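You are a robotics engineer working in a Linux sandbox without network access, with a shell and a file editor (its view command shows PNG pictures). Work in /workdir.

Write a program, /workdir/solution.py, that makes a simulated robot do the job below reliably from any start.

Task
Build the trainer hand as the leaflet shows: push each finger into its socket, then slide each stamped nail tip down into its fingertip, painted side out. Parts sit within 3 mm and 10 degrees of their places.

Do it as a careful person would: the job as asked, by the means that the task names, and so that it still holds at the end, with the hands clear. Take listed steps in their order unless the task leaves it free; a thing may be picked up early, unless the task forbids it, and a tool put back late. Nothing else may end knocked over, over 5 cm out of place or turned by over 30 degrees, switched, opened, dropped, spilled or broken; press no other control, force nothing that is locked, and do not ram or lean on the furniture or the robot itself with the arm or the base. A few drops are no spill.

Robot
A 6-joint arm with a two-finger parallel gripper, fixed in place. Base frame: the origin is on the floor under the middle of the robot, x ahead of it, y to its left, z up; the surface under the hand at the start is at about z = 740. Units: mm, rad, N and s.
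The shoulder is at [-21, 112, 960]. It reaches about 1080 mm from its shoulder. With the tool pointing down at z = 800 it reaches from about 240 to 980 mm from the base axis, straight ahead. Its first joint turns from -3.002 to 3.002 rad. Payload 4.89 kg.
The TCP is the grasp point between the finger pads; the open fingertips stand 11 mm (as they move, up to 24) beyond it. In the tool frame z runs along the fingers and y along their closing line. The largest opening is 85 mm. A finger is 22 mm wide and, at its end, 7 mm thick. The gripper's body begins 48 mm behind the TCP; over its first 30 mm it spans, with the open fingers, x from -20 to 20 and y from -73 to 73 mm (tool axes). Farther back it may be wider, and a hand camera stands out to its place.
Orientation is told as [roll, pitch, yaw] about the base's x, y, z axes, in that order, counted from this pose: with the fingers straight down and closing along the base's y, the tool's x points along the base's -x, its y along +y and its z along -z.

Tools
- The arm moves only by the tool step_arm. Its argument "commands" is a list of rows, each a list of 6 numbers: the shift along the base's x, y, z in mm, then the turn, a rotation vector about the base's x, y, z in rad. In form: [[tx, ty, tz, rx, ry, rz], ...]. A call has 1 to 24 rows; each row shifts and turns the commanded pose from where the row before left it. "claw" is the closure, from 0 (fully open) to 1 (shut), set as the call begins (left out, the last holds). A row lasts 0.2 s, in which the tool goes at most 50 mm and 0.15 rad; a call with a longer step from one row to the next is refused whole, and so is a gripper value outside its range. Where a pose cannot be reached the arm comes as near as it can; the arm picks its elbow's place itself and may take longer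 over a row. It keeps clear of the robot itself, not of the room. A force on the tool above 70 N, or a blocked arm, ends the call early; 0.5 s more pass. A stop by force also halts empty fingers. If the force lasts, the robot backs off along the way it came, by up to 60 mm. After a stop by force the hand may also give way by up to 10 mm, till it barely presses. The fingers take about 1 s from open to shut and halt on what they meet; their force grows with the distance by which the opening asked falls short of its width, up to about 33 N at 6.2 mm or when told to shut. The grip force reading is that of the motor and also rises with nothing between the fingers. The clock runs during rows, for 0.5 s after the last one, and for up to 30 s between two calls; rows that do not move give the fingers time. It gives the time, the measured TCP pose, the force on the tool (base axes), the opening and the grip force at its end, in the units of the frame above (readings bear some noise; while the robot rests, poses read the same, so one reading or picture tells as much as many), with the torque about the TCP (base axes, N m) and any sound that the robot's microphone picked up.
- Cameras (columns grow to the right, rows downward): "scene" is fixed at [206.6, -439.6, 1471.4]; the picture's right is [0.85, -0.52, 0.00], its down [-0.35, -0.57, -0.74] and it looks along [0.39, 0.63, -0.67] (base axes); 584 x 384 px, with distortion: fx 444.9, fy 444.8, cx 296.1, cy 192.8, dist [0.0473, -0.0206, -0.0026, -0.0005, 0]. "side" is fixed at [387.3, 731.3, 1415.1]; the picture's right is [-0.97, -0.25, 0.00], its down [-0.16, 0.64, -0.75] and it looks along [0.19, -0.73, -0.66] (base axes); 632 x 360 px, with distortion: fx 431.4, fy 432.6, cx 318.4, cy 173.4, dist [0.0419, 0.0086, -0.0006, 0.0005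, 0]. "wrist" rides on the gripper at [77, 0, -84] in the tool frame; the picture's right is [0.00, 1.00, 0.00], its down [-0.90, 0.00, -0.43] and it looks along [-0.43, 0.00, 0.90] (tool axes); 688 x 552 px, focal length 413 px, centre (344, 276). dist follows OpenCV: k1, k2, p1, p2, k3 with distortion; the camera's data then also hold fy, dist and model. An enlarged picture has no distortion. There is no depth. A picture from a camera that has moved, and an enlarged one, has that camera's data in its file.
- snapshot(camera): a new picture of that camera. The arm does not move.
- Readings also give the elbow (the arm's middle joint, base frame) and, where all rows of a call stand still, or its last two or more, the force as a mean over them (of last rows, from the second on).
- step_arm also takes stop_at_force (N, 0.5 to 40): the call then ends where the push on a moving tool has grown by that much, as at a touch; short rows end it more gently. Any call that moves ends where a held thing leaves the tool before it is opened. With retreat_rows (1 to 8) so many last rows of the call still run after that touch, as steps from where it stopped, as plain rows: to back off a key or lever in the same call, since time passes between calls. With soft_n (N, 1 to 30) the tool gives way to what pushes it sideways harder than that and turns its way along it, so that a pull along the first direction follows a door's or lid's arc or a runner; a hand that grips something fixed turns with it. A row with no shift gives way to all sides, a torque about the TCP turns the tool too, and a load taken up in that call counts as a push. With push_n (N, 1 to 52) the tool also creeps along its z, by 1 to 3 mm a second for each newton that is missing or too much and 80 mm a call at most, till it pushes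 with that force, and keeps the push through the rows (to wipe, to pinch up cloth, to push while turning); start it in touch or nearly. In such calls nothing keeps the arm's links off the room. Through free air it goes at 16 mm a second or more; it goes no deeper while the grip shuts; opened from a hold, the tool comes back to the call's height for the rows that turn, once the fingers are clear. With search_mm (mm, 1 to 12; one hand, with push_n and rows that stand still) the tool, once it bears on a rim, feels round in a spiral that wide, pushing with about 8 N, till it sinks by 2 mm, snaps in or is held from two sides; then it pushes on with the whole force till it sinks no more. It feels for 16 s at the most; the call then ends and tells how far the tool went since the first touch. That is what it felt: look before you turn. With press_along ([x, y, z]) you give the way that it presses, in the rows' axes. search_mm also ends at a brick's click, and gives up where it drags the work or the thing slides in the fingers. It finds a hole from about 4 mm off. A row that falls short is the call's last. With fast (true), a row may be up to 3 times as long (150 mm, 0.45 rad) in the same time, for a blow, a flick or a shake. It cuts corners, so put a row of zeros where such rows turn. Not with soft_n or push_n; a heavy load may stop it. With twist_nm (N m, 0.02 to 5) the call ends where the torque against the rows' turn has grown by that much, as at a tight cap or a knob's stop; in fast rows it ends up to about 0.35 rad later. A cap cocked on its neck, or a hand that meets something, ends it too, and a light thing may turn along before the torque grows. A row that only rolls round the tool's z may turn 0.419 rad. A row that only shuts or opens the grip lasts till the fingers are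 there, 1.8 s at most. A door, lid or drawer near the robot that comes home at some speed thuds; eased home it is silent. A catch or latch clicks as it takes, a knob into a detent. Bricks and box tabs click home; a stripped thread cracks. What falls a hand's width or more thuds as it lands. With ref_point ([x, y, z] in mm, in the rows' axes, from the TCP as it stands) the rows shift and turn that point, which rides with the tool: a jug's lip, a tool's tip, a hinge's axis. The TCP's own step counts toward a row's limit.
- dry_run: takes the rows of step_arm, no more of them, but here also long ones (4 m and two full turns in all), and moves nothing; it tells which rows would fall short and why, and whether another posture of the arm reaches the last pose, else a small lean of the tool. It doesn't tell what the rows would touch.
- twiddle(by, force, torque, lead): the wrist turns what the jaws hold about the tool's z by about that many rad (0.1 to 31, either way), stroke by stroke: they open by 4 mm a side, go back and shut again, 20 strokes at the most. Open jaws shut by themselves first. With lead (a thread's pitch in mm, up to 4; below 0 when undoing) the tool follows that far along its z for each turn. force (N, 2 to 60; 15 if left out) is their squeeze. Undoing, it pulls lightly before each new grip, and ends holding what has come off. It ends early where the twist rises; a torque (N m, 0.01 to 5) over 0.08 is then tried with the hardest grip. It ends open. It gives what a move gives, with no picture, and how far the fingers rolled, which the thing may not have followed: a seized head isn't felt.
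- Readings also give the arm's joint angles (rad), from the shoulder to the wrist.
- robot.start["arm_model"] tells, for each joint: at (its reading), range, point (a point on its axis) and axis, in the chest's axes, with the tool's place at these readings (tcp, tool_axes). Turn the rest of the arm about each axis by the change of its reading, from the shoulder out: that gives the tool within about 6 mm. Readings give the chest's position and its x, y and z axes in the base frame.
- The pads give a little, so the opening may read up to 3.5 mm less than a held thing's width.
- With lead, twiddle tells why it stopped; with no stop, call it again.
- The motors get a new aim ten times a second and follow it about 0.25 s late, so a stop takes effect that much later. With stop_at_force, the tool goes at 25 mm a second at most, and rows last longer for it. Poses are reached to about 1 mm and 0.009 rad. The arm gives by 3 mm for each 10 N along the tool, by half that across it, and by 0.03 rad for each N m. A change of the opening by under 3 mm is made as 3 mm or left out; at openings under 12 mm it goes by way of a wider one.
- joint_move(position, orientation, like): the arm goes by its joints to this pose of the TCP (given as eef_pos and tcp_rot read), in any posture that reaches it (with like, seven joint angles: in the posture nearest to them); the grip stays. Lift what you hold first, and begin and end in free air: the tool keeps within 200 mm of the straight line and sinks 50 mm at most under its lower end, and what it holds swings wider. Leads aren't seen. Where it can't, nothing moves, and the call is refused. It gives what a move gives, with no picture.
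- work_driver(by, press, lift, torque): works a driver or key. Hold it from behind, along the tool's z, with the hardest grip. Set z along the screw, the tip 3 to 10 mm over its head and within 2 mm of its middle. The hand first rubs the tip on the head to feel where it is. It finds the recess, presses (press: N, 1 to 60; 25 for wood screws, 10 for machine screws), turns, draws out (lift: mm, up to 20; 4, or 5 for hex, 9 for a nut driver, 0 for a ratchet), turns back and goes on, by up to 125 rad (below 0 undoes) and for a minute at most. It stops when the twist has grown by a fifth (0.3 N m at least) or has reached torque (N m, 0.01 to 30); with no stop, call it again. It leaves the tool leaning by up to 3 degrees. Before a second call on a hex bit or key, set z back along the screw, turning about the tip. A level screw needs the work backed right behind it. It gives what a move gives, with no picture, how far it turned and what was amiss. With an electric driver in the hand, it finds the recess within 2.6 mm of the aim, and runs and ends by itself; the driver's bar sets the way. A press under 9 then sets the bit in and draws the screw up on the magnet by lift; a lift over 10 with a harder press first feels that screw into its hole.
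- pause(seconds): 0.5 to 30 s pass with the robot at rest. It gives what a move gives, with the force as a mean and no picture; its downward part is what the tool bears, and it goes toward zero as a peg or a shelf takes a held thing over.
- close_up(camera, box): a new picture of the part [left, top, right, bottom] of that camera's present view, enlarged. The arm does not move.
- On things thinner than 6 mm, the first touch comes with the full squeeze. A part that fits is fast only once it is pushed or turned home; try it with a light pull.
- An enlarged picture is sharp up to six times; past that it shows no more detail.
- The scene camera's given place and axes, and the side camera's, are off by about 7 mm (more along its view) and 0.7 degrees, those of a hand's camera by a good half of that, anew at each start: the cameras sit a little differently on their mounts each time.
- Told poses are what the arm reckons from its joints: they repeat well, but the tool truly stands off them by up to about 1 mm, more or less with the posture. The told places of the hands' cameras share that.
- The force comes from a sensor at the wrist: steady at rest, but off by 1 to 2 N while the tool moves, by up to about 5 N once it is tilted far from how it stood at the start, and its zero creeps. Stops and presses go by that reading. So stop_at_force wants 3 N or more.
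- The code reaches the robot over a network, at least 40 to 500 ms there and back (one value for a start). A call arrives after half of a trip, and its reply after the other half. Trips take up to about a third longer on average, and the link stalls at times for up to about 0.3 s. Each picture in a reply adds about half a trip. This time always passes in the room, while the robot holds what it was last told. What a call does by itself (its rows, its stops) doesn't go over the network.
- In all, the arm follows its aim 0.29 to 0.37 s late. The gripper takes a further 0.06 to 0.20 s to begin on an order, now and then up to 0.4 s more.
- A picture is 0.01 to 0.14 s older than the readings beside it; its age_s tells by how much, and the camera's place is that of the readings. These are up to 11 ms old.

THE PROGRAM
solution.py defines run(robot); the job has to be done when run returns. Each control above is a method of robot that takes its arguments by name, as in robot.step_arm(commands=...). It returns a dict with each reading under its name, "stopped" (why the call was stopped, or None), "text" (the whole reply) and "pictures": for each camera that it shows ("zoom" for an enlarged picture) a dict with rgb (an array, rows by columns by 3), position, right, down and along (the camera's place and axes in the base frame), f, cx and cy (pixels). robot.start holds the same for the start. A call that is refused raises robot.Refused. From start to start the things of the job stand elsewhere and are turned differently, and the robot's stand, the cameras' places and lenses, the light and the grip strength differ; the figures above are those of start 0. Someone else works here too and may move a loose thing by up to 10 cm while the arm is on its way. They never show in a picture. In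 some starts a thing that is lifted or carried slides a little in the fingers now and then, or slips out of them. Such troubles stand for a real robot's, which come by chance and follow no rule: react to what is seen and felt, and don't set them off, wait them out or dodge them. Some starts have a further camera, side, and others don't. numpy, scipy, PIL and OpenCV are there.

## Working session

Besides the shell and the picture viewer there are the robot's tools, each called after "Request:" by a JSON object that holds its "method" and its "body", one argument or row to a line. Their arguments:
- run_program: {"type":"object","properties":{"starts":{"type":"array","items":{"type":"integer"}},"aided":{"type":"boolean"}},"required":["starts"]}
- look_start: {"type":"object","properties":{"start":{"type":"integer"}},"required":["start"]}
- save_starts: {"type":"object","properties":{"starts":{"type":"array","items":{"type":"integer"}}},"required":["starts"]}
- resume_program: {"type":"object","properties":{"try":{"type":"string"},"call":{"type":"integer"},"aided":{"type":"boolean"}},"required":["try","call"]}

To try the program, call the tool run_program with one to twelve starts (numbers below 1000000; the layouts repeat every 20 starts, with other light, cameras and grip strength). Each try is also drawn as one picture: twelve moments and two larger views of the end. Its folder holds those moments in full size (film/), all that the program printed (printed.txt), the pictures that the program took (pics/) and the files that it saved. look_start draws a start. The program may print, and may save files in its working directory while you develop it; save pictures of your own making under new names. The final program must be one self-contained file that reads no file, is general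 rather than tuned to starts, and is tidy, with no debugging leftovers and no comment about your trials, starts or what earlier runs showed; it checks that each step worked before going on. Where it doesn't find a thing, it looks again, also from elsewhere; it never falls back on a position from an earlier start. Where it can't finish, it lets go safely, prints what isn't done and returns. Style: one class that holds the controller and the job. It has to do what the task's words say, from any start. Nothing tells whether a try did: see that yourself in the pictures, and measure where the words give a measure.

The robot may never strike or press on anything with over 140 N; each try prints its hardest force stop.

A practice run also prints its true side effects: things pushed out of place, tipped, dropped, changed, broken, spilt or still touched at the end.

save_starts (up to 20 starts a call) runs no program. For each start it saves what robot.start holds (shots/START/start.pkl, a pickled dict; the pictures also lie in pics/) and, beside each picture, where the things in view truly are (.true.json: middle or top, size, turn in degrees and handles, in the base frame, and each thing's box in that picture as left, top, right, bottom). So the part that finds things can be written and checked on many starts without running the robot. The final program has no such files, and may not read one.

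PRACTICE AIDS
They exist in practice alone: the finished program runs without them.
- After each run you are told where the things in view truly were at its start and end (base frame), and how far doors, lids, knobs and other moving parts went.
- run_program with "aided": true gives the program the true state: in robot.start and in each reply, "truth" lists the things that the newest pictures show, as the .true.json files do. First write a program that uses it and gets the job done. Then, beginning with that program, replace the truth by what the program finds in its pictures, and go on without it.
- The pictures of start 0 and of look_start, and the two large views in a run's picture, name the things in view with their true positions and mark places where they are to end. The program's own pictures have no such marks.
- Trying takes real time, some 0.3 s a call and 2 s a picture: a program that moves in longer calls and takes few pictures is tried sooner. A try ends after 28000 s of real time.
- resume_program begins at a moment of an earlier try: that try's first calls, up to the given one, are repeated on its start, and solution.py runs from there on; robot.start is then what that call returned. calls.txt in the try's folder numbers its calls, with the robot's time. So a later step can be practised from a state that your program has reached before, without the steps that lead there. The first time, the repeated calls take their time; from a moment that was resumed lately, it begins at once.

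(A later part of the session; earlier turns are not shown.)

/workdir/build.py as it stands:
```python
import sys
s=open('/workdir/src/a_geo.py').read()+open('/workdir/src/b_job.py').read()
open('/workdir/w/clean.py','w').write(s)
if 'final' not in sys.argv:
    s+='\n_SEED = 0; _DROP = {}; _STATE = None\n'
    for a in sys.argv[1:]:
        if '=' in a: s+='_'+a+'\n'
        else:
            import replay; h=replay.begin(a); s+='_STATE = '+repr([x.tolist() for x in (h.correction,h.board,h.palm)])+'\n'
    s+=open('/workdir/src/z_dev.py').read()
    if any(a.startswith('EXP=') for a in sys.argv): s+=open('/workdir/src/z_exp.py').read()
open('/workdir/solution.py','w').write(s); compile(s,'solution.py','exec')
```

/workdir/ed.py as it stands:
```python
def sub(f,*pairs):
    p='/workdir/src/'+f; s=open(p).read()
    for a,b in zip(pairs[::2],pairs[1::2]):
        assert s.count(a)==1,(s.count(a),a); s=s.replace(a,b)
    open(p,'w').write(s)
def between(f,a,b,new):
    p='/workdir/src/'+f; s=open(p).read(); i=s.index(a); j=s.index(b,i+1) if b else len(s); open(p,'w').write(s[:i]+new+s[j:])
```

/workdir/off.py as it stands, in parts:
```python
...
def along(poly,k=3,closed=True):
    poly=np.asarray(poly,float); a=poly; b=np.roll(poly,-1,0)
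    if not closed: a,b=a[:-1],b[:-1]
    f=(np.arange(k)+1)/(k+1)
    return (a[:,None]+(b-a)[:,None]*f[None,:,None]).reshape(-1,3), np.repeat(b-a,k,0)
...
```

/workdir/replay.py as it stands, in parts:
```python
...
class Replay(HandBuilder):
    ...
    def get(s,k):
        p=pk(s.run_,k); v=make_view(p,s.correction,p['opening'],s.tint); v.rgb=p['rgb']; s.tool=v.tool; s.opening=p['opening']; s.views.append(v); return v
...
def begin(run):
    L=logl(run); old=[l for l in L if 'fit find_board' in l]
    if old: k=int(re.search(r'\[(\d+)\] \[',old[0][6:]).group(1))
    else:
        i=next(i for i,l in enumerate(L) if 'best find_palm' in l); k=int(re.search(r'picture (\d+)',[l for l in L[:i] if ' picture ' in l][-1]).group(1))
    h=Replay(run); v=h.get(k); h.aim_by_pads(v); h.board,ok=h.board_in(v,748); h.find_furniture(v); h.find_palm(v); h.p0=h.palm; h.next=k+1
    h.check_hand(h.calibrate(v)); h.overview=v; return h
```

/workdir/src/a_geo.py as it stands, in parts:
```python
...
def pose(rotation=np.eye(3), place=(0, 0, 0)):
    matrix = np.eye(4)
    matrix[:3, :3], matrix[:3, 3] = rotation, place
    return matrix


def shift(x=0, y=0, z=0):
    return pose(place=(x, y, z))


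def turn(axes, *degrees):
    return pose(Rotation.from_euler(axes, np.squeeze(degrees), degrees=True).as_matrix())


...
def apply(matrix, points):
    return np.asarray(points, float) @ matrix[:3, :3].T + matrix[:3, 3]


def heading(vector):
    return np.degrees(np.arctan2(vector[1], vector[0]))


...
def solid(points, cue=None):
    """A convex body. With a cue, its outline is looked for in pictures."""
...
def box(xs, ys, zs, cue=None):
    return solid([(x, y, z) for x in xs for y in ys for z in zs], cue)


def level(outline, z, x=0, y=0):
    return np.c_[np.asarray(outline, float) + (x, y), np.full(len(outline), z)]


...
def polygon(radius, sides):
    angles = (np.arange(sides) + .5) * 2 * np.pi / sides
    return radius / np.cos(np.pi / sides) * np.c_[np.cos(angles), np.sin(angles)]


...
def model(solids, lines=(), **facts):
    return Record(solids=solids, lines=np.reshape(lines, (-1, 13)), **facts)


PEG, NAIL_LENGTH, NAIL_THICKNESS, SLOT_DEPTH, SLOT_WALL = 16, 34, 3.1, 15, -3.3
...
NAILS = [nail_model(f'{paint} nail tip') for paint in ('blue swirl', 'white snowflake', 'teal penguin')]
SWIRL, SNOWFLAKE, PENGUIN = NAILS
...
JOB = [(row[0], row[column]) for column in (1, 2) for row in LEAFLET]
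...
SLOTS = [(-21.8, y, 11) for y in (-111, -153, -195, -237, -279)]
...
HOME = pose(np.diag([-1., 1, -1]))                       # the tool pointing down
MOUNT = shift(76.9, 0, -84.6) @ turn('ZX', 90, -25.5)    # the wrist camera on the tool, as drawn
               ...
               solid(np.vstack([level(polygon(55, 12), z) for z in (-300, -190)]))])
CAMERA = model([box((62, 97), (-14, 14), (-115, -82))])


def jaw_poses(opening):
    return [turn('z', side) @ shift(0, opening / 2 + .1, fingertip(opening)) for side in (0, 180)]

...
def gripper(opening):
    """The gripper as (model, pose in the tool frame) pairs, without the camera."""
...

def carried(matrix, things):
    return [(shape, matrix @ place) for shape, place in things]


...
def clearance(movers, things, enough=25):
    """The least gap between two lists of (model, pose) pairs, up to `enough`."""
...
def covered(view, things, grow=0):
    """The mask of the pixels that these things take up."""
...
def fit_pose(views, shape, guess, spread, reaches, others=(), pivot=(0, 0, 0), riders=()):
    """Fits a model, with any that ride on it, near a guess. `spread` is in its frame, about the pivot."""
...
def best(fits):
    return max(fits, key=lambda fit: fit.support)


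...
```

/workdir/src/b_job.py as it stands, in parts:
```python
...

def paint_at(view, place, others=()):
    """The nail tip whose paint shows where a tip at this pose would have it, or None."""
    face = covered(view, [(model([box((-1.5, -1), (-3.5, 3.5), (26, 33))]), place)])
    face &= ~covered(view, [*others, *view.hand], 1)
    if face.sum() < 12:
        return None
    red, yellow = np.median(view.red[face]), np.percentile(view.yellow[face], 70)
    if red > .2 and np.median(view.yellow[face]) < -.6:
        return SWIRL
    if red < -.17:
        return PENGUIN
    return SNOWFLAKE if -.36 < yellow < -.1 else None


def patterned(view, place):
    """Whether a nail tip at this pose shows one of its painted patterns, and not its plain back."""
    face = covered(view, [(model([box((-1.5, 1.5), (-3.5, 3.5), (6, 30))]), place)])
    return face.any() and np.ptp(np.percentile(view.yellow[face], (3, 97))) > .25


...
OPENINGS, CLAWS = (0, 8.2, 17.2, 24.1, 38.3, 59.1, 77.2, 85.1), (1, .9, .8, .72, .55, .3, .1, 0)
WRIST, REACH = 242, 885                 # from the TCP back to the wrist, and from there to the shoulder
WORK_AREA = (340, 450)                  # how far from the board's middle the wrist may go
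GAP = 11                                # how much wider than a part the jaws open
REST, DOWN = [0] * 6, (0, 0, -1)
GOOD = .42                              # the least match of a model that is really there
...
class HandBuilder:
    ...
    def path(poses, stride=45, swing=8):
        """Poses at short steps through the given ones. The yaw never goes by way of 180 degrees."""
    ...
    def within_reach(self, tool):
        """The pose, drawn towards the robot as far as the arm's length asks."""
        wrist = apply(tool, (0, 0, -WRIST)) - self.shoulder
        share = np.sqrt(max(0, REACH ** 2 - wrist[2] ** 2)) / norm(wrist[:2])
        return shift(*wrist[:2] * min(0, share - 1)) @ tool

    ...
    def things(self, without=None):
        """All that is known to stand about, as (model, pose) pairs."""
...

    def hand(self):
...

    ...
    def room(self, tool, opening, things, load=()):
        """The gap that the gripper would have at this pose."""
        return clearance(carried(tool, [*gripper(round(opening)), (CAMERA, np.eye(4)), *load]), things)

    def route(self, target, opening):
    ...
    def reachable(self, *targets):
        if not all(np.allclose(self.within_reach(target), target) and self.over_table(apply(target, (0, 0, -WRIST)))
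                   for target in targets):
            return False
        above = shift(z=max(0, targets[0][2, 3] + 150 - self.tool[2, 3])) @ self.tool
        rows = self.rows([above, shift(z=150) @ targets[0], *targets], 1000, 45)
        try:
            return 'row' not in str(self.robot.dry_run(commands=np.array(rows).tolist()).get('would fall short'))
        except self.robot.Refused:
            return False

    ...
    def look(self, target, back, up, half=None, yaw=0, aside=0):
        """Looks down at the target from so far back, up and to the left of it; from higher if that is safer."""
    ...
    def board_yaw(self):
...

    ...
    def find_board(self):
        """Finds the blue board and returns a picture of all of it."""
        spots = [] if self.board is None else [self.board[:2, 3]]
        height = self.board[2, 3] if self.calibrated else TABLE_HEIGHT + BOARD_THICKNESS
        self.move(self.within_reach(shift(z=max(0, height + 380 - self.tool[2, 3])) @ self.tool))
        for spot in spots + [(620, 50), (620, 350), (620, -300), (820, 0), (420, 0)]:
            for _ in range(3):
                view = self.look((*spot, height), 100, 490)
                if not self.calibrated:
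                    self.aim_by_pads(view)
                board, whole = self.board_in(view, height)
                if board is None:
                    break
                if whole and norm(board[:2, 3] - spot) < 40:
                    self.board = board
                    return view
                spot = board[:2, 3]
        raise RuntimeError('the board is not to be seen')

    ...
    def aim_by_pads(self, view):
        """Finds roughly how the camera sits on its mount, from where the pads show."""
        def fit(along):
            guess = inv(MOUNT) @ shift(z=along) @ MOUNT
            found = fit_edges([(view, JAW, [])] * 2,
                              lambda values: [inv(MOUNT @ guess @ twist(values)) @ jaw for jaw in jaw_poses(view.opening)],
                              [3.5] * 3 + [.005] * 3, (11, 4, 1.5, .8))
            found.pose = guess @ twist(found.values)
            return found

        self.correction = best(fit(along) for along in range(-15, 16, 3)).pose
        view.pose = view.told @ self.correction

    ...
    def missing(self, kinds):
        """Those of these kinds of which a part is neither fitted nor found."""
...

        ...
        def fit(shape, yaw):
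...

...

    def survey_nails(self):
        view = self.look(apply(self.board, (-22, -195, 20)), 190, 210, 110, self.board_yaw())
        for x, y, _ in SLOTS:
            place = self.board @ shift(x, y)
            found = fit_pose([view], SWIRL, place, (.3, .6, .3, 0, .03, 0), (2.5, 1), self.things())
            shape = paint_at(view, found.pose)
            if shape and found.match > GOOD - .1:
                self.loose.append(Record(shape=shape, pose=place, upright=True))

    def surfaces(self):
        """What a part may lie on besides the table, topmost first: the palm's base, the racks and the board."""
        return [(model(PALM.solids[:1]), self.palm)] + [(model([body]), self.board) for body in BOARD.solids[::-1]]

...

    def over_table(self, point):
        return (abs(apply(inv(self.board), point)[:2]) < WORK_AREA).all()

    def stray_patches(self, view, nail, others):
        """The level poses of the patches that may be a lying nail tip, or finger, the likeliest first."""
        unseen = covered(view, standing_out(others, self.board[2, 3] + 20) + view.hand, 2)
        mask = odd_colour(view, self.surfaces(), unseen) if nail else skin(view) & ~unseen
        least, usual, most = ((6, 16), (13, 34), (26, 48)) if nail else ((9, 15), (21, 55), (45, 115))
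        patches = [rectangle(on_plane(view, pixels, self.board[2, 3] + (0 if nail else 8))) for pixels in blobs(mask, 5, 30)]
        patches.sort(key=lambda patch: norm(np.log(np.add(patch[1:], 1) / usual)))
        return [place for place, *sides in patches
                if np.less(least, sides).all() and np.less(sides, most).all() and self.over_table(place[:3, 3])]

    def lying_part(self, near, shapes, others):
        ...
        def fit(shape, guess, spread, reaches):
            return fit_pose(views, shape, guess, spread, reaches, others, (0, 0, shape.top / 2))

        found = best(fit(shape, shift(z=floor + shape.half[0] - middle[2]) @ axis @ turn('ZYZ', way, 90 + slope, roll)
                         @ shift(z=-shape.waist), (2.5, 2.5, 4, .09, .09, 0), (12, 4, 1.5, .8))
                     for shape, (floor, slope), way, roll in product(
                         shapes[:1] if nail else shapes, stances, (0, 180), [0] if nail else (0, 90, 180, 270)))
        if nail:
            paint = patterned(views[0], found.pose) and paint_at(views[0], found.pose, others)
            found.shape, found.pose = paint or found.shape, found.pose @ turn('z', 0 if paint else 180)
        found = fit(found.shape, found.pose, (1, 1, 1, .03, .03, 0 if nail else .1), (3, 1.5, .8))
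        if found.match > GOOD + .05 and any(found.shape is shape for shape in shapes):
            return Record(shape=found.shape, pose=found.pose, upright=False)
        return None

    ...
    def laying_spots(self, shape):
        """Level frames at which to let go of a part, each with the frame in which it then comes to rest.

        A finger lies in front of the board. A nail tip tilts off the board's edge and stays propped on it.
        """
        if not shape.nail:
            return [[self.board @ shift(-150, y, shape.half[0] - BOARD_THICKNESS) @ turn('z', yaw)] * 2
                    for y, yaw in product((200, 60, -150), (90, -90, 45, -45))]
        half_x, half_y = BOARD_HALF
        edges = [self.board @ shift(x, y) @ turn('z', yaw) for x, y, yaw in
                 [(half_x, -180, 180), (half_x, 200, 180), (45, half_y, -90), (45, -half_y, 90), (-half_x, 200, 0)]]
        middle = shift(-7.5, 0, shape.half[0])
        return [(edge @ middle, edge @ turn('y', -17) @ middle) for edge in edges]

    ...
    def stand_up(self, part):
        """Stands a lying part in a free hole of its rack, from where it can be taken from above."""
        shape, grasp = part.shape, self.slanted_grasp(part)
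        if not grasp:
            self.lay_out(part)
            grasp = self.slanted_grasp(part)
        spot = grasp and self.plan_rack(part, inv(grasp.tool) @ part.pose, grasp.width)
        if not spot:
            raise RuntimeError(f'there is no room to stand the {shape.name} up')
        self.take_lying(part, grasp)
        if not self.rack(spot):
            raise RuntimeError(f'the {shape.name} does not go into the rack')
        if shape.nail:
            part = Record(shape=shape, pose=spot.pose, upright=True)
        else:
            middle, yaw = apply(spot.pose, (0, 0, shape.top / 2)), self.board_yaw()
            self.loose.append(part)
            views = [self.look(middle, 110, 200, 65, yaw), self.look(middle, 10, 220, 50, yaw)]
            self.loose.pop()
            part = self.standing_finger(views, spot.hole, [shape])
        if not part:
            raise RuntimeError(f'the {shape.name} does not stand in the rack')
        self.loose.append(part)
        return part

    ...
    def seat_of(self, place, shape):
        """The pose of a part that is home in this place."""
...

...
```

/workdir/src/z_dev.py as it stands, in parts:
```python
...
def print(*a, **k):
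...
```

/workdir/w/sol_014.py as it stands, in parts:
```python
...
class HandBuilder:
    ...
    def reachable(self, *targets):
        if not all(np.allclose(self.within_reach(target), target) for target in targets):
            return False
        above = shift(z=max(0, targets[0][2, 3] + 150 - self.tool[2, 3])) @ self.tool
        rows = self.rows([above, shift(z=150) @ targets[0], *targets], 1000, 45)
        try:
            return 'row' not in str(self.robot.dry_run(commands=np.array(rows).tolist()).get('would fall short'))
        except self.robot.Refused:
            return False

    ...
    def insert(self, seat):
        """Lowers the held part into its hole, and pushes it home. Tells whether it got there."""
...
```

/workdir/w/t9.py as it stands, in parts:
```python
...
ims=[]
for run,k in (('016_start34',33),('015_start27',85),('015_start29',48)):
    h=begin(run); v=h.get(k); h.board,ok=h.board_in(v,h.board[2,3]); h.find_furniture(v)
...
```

View /workdir/w/m.png

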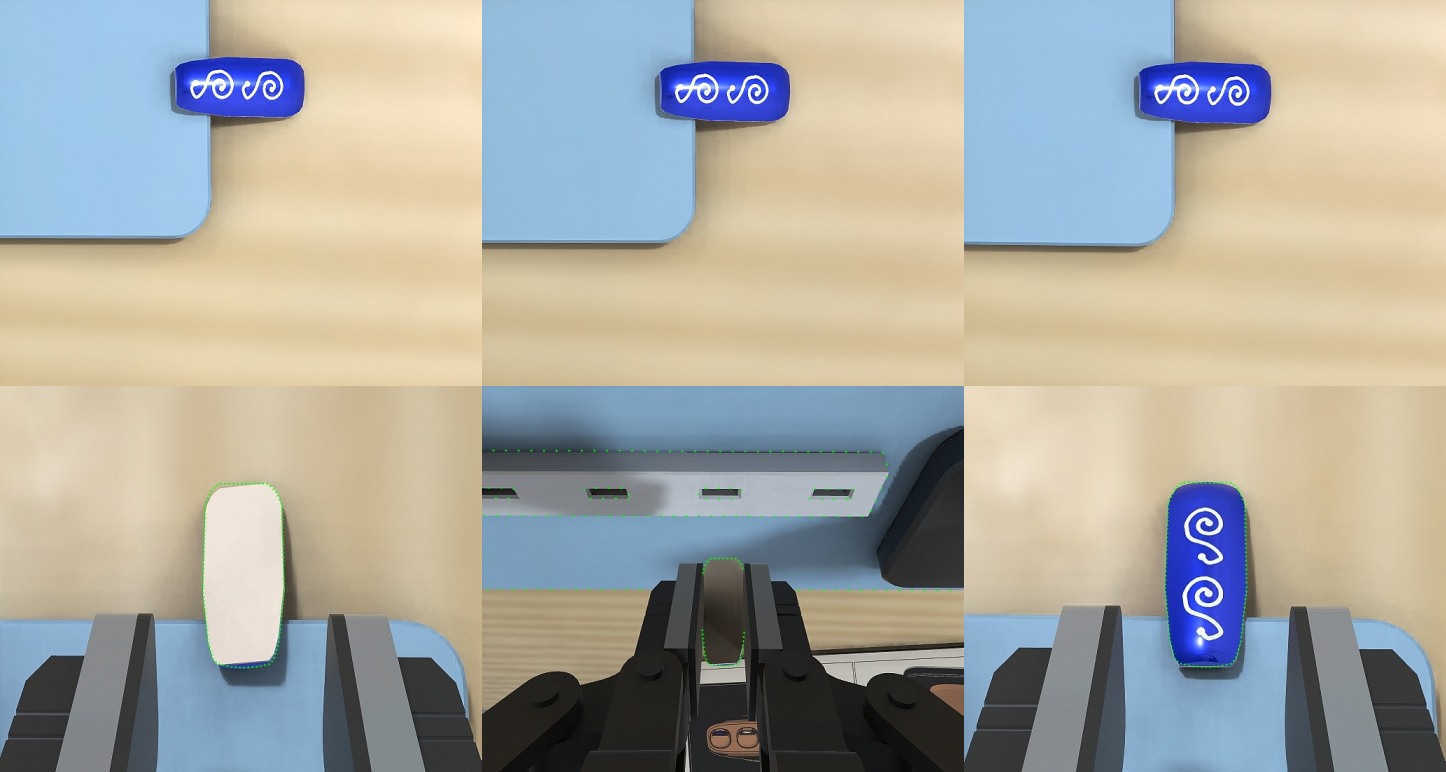

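```bash
cd /workdir && python - <<'E'
from ed import *
sub('a_geo.py','''CAMERA = model([box((62, 97), (-14, 14), (-115, -82))])
''','''CAMERA = model([box((62, 97), (-14, 14), (-115, -82))])
WRIST, UPPER_ARM, FOREARM, ARM_OFFSET = 242, 425, 392, 134
WRIST_LINK, CROSS_LINK, FOREARM_LINK = (model([solid(np.vstack([level(polygon(45, 12), z) for z in ends]))])
                                        for ends in [(-100, 60), (-190, 60), (-45, 250)])
''','''def carried(matrix, things):''','''def along(direction, place):
    """A pose at this place whose z runs in this direction."""
    slope = np.degrees(np.arctan2(norm(direction[:2]), direction[2]))
    return shift(*place) @ turn('ZY', heading(direction), slope)


def arm(tool, shoulder):
    """The wrist's links and the forearm, as (model, pose) pairs, when the tool is at this pose."""
    wrist = apply(tool, (0, 0, -WRIST)) - shoulder
    plane = turn('z', heading(wrist) - np.degrees(np.arcsin(min(1, ARM_OFFSET / norm(wrist[:2])))))
    left = plane[:3, 1]
    forward = np.cross(tool[:3, 2], left)
    joint = wrist - 100 * forward / norm(forward)
    out, _, up = apply(inv(plane), joint)
    span = np.hypot(out, up)
    slope = np.arctan2(up, out) - np.arccos(np.clip((FOREARM ** 2 + span ** 2 - UPPER_ARM ** 2) / (2 * FOREARM * span), -1, 1))
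    return [(WRIST_LINK, along(forward, shoulder + wrist)), (CROSS_LINK, along(left, shoulder + joint)),
            (FOREARM_LINK, along(apply(plane, (-np.cos(slope), 0, -np.sin(slope))), shoulder + joint - ARM_OFFSET * left))]


def carried(matrix, things):''')
sub('b_job.py','''WRIST, REACH = 242, 885                 # from the TCP back to the wrist, and from there to the shoulder
WORK_AREA = (340, 450)                  # how far from the board's middle the wrist may go
''','''REACH = 885                             # from the shoulder to the wrist
WORK_AREA = (340, 450)                  # how far from the board's middle parts are looked for
FENCE = model([box((410, 900), (-900, 900), (0, 900)), box((-900, 900), (-900, -580), (0, 900))])
''','''        """The gap that the gripper would have at this pose."""
        return clearance(carried(tool, [*gripper(round(opening)), (CAMERA, np.eye(4)), *load]), things)
''','''        """The gap that the gripper would have at this pose. The arm has to keep 8 mm more."""
        fence = [] if self.board is None else [(FENCE, self.board)]
        return min(clearance(carried(tool, [*gripper(round(opening)), (CAMERA, np.eye(4)), *load]), things),
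                   clearance(arm(tool, self.shoulder), things + fence, 33) - 8)
''','''        if not all(np.allclose(self.within_reach(target), target) and self.over_table(apply(target, (0, 0, -WRIST)))
                   for target in targets):
''','''        if not all(np.allclose(self.within_reach(target), target) for target in targets):
''','''    def over_table(self, point):
        return (abs(apply(inv(self.board), point)[:2]) < WORK_AREA).all()

''','','''                if np.less(least, sides).all() and np.less(sides, most).all() and self.over_table(place[:3, 3])]''',
'''                if np.less(least, sides).all() and np.less(sides, most).all()
                and (abs((inv(self.board) @ place)[:2, 3]) < WORK_AREA).all()]''',
'''[(620, 50), (620, 350), (620, -300), (820, 0), (420, 0)]''','''[(620, 50), (620, 300), (620, -150), (800, 0), (450, 0)]''',
'''            paint = patterned(views[0], found.pose) and paint_at(views[0], found.pose, others)
            found.shape, found.pose = paint or found.shape, found.pose @ turn('z', 0 if paint else 180)
''','''            paint = patterned(views[0], found.pose) and paint_at(views[0], found.pose)
            if paint:
                found.shape = paint
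            else:
                found.pose = found.pose @ shift(NAIL_THICKNESS * .6) @ turn('z', 180)
''','''[(half_x, -180, 180), (half_x, 200, 180), (45, half_y, -90), (45, -half_y, 90), (-half_x, 200, 0)]]''',
'''[(-half_x, -215, 0), (-half_x, 200, 0), (55, -half_y, 90), (-55, half_y, -90)]]''',
'''def paint_at(view, place, others=()):''','''def paint_at(view, place):''','''    face &= ~covered(view, [*others, *view.hand], 1)''','''    face &= ~covered(view, view.hand, 1)''')
between('b_job.py','    def survey_nails','    def surfaces','''    def look_at_nails(self):
        return self.look(apply(self.board, (-22, -195, 20)), 190, 210, 110, self.board_yaw())

    def standing_nail(self, view, slot, likely):
        """The nail tip that stands in this slot of the rack, or None. One that shows its back is the likely one."""
        place = self.board @ shift(*slot[:2])
        found = best(fit_pose([view], SWIRL, shift(z=rise) @ place, (.3, .6, .6, 0, .03, 0), (2.5, 1), self.things())
                     for rise in (0, 3, 6))
        paint = patterned(view, found.pose) and paint_at(view, found.pose)
        if found.match < (GOOD - .1 if paint else GOOD + .05) or not (paint or likely):
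            return None
        place = shift(z=max(0, found.pose[2, 3] - place[2, 3] - .7)) @ place @ turn('z', 0 if paint else 180)
        return Record(shape=paint or likely, pose=place, upright=True)

    def survey_nails(self):
        view = self.look_at_nails()
        parts = [self.standing_nail(view, slot, None) for slot in SLOTS]
        self.loose += filter(None, parts)
        for slot in [slot for slot, part in zip(SLOTS, parts) if not part]:
            self.loose += filter(None, [self.standing_nail(view, slot, kind) for kind in self.missing(NAILS)[:1]])

''')
sub('b_job.py','''            part = Record(shape=shape, pose=spot.pose, upright=True)
''','''            part = self.standing_nail(self.look_at_nails(), spot.hole, shape)
''','''        if not part:
            raise RuntimeError(f'the {shape.name} does not stand in the rack')''','''        if not part or part.shape is not shape:
            raise RuntimeError(f'the {shape.name} does not stand in the rack')''',
'''    face = covered(view, [(model([box((-1.5, 1.5), (-3.5, 3.5), (6, 30))]), place)])''','''    face = covered(view, [(model([box((-.1, .1), (-4, 4), (13, 30))]), place)])''')
sub('b_job.py','''        def fit(along):
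            guess = inv(MOUNT) @ shift(z=along) @ MOUNT''','''        def fit(offset):
            guess = inv(MOUNT) @ shift(z=offset) @ MOUNT''','best(fit(along) for along in range(-15, 16, 3))','best(fit(offset) for offset in range(-15, 16, 3))')
sub('a_geo.py','def along(direction','def pointing(direction','(WRIST_LINK, along(','(WRIST_LINK, pointing(','(CROSS_LINK, along(','(CROSS_LINK, pointing(','(FOREARM_LINK, along(','(FOREARM_LINK, pointing(')
E
python build.py; cat > w/t12.py <<'E'
import sys; sys.path.insert(0,'/workdir')
from replay import *
sh=np.array([60,0,960.])
for m,p in arm(shift(283.4,327.6,1068.6)@HOME,sh): print(p[:3,3],p[:3,2])
print('elbow',apply(p,(0,0,392)))
h=begin('016_start34'); h.seated={}
for place,shape in JOB[:9]: h.seated[place,shape.nail]=shape,inv(h.palm)@h.seat_of(place,shape)
part=Record(shape=SWIRL,pose=shift(640,415.7,742.2)@turn('z',-90)@turn('y',90-17))
for z in (826,850):
    T=shift(638.9,363.3,z)@turn('z',-90)@turn('y',45)@HOME
    print(clearance(arm(T,sh),h.hand(),99))
# nails in racks over all runs
for run in sorted(os.listdir('runs')):
  if '014'<=run<'017':
    h=begin(run); v=h.get(h.next); out=[]
    for slot in SLOTS:
        p=h.standing_nail(v,slot,None); place=h.board@shift(*slot[:2]); face=covered(v,[(model([box((-.1,.1),(-4,4),(13,30))]),place)])
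        out.append((p and p.shape.name[:4],p and round(p.pose[2,3]-h.board[2,3],1),round(np.ptp(np.percentile(v.yellow[face],(3,97))),2)))
    print(run,str(out).replace('np.float64',''))
for run,k in (('016_start34',35),('019_start34',20),('020_start34',3)):
    h=begin('016_start34'); h.run_=run; v=h.get(k)
    print([(round(best(fit_pose([v],SWIRL,shift(z=r)@h.board@shift(*s[:2]),(.3,.6,.6,0,.03,0),(2.5,1),h.things()) for r in (0,3,6)).match,2)) for s in SLOTS])
E
python w/t12.py
```

```text
[ 283.4  327.6 1310.6] [0.81 0.59 0.  ]
[ 202.45  268.88 1310.6 ] [-0.59  0.81  0.  ]
[ 281.14  160.41 1310.6 ] [-0.8  -0.58  0.15]
elbow [ -32.59  -67.16 1369.32]
8.284179863835604
24.22981409893398
014_start3 [('blue', (0.0), (1.22)), ('whit', (0.0), (0.65)), ('blue', (0.0), (1.24)), ('teal', (0.0), (0.28)), ('blue', (0.0), (1.28))]
014_start6 [('blue', (0.0), (1.21)), ('whit', (0.0), (0.77)), ('blue', (0.0), (1.23)), ('teal', (0.0), (0.35)), ('blue', (0.0), (1.28))]
015_start20 [('blue', (0.0), (1.24)), ('whit', (0.0), (0.56)), ('blue', (0.0), (1.24)), ('teal', (0.0), (0.29)), ('blue', (0.0), (1.31))]
015_start21 [('blue', (0.0), (1.25)), ('whit', (0.0), (0.54)), ('blue', (0.0), (1.25)), ('teal', (0.0), (0.27)), ('blue', (0.0), (1.31))]
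015_start22 [('blue', (0.0), (1.25)), ('whit', (0.0), (0.66)), ('blue', (0.0), (1.26)), ('teal', (0.0), (0.29)), ('blue', (0.0), (1.3))]
015_start24 [('blue', (0.0), (1.27)), ('whit', (0.0), (0.56)), ('blue', (0.0), (1.26)), ('teal', (0.0), (0.28)), ('blue', (0.0), (1.3))]
015_start25 [('blue', (0.0), (1.23)), ('whit', (0.0), (0.65)), ('blue', (0.0), (1.23)), ('teal', (0.0), (0.28)), ('blue', (0.0), (1.3))]
015_start27 [('blue', (0.0), (1.23)), ('whit', (0.0), (0.79)), ('blue', (0.0), (1.24)), ('teal', (0.0), (0.32)), ('blue', (0.0), (1.28))]
015_start28 [('blue', (0.0), (1.24)), ('whit', (0.0), (0.57)), ('blue', (0.0), (1.24)), ('teal', (0.0), (0.27)), ('blue', (0.0), (1.31))]
015_start29 [('blue', (0.0), (1.25)), ('whit', (0.0), (0.56)), ('blue', (0.0), (1.24)), ('teal', (0.0), (0.27)), ('blue', (0.0), (1.31))]
015_start30 [('blue', (0.0), (1.24)), ('whit', (0.0), (0.63)), ('blue', (0.0), (1.22)), ('teal', (0.0), (0.29)), ('blue', (0.0), (1.28))]
015_start31 [('blue', (0.0), (1.21)), ('whit', (0.0), (0.84)), ('blue', (0.0), (1.24)), ('teal', (0.0), (0.33)), ('blue', (0.0), (1.28))]
016_start32 [('blue', (0.0), (1.24)), ('whit', (0.0), (0.52)), ('blue', (0.0), (1.24)), ('teal', (0.0), (0.27)), ('blue', (0.0), (1.3))]
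016_start33 [('blue', (0.0), (1.22)), ('whit', (0.0), (0.48)), ('blue', (0.0), (1.2)), (None, None, (0.23)), ('blue', (0.0), (1.26))]
016_start34 [('blue', (0.0), (1.19)), ('whit', (0.0), (0.86)), ('blue', (0.0), (1.22)), ('teal', (0.0), (0.35)), ('blue', (0.0), (1.28))]
016_start35 [('blue', (0.0), (1.24)), ('whit', (0.0), (0.55)), ('blue', (0.0), (1.23)), ('teal', (0.0), (0.27)), ('blue', (0.0), (1.29))]
[np.float64(0.09), np.float64(0.67), np.float64(0.91), np.float64(0.77), np.float64(0.87)]
[np.float64(0.1), np.float64(0.05), np.float64(0.06), np.float64(0.05), np.float64(0.06)]
[0, 0, 0, 0, 0]
```

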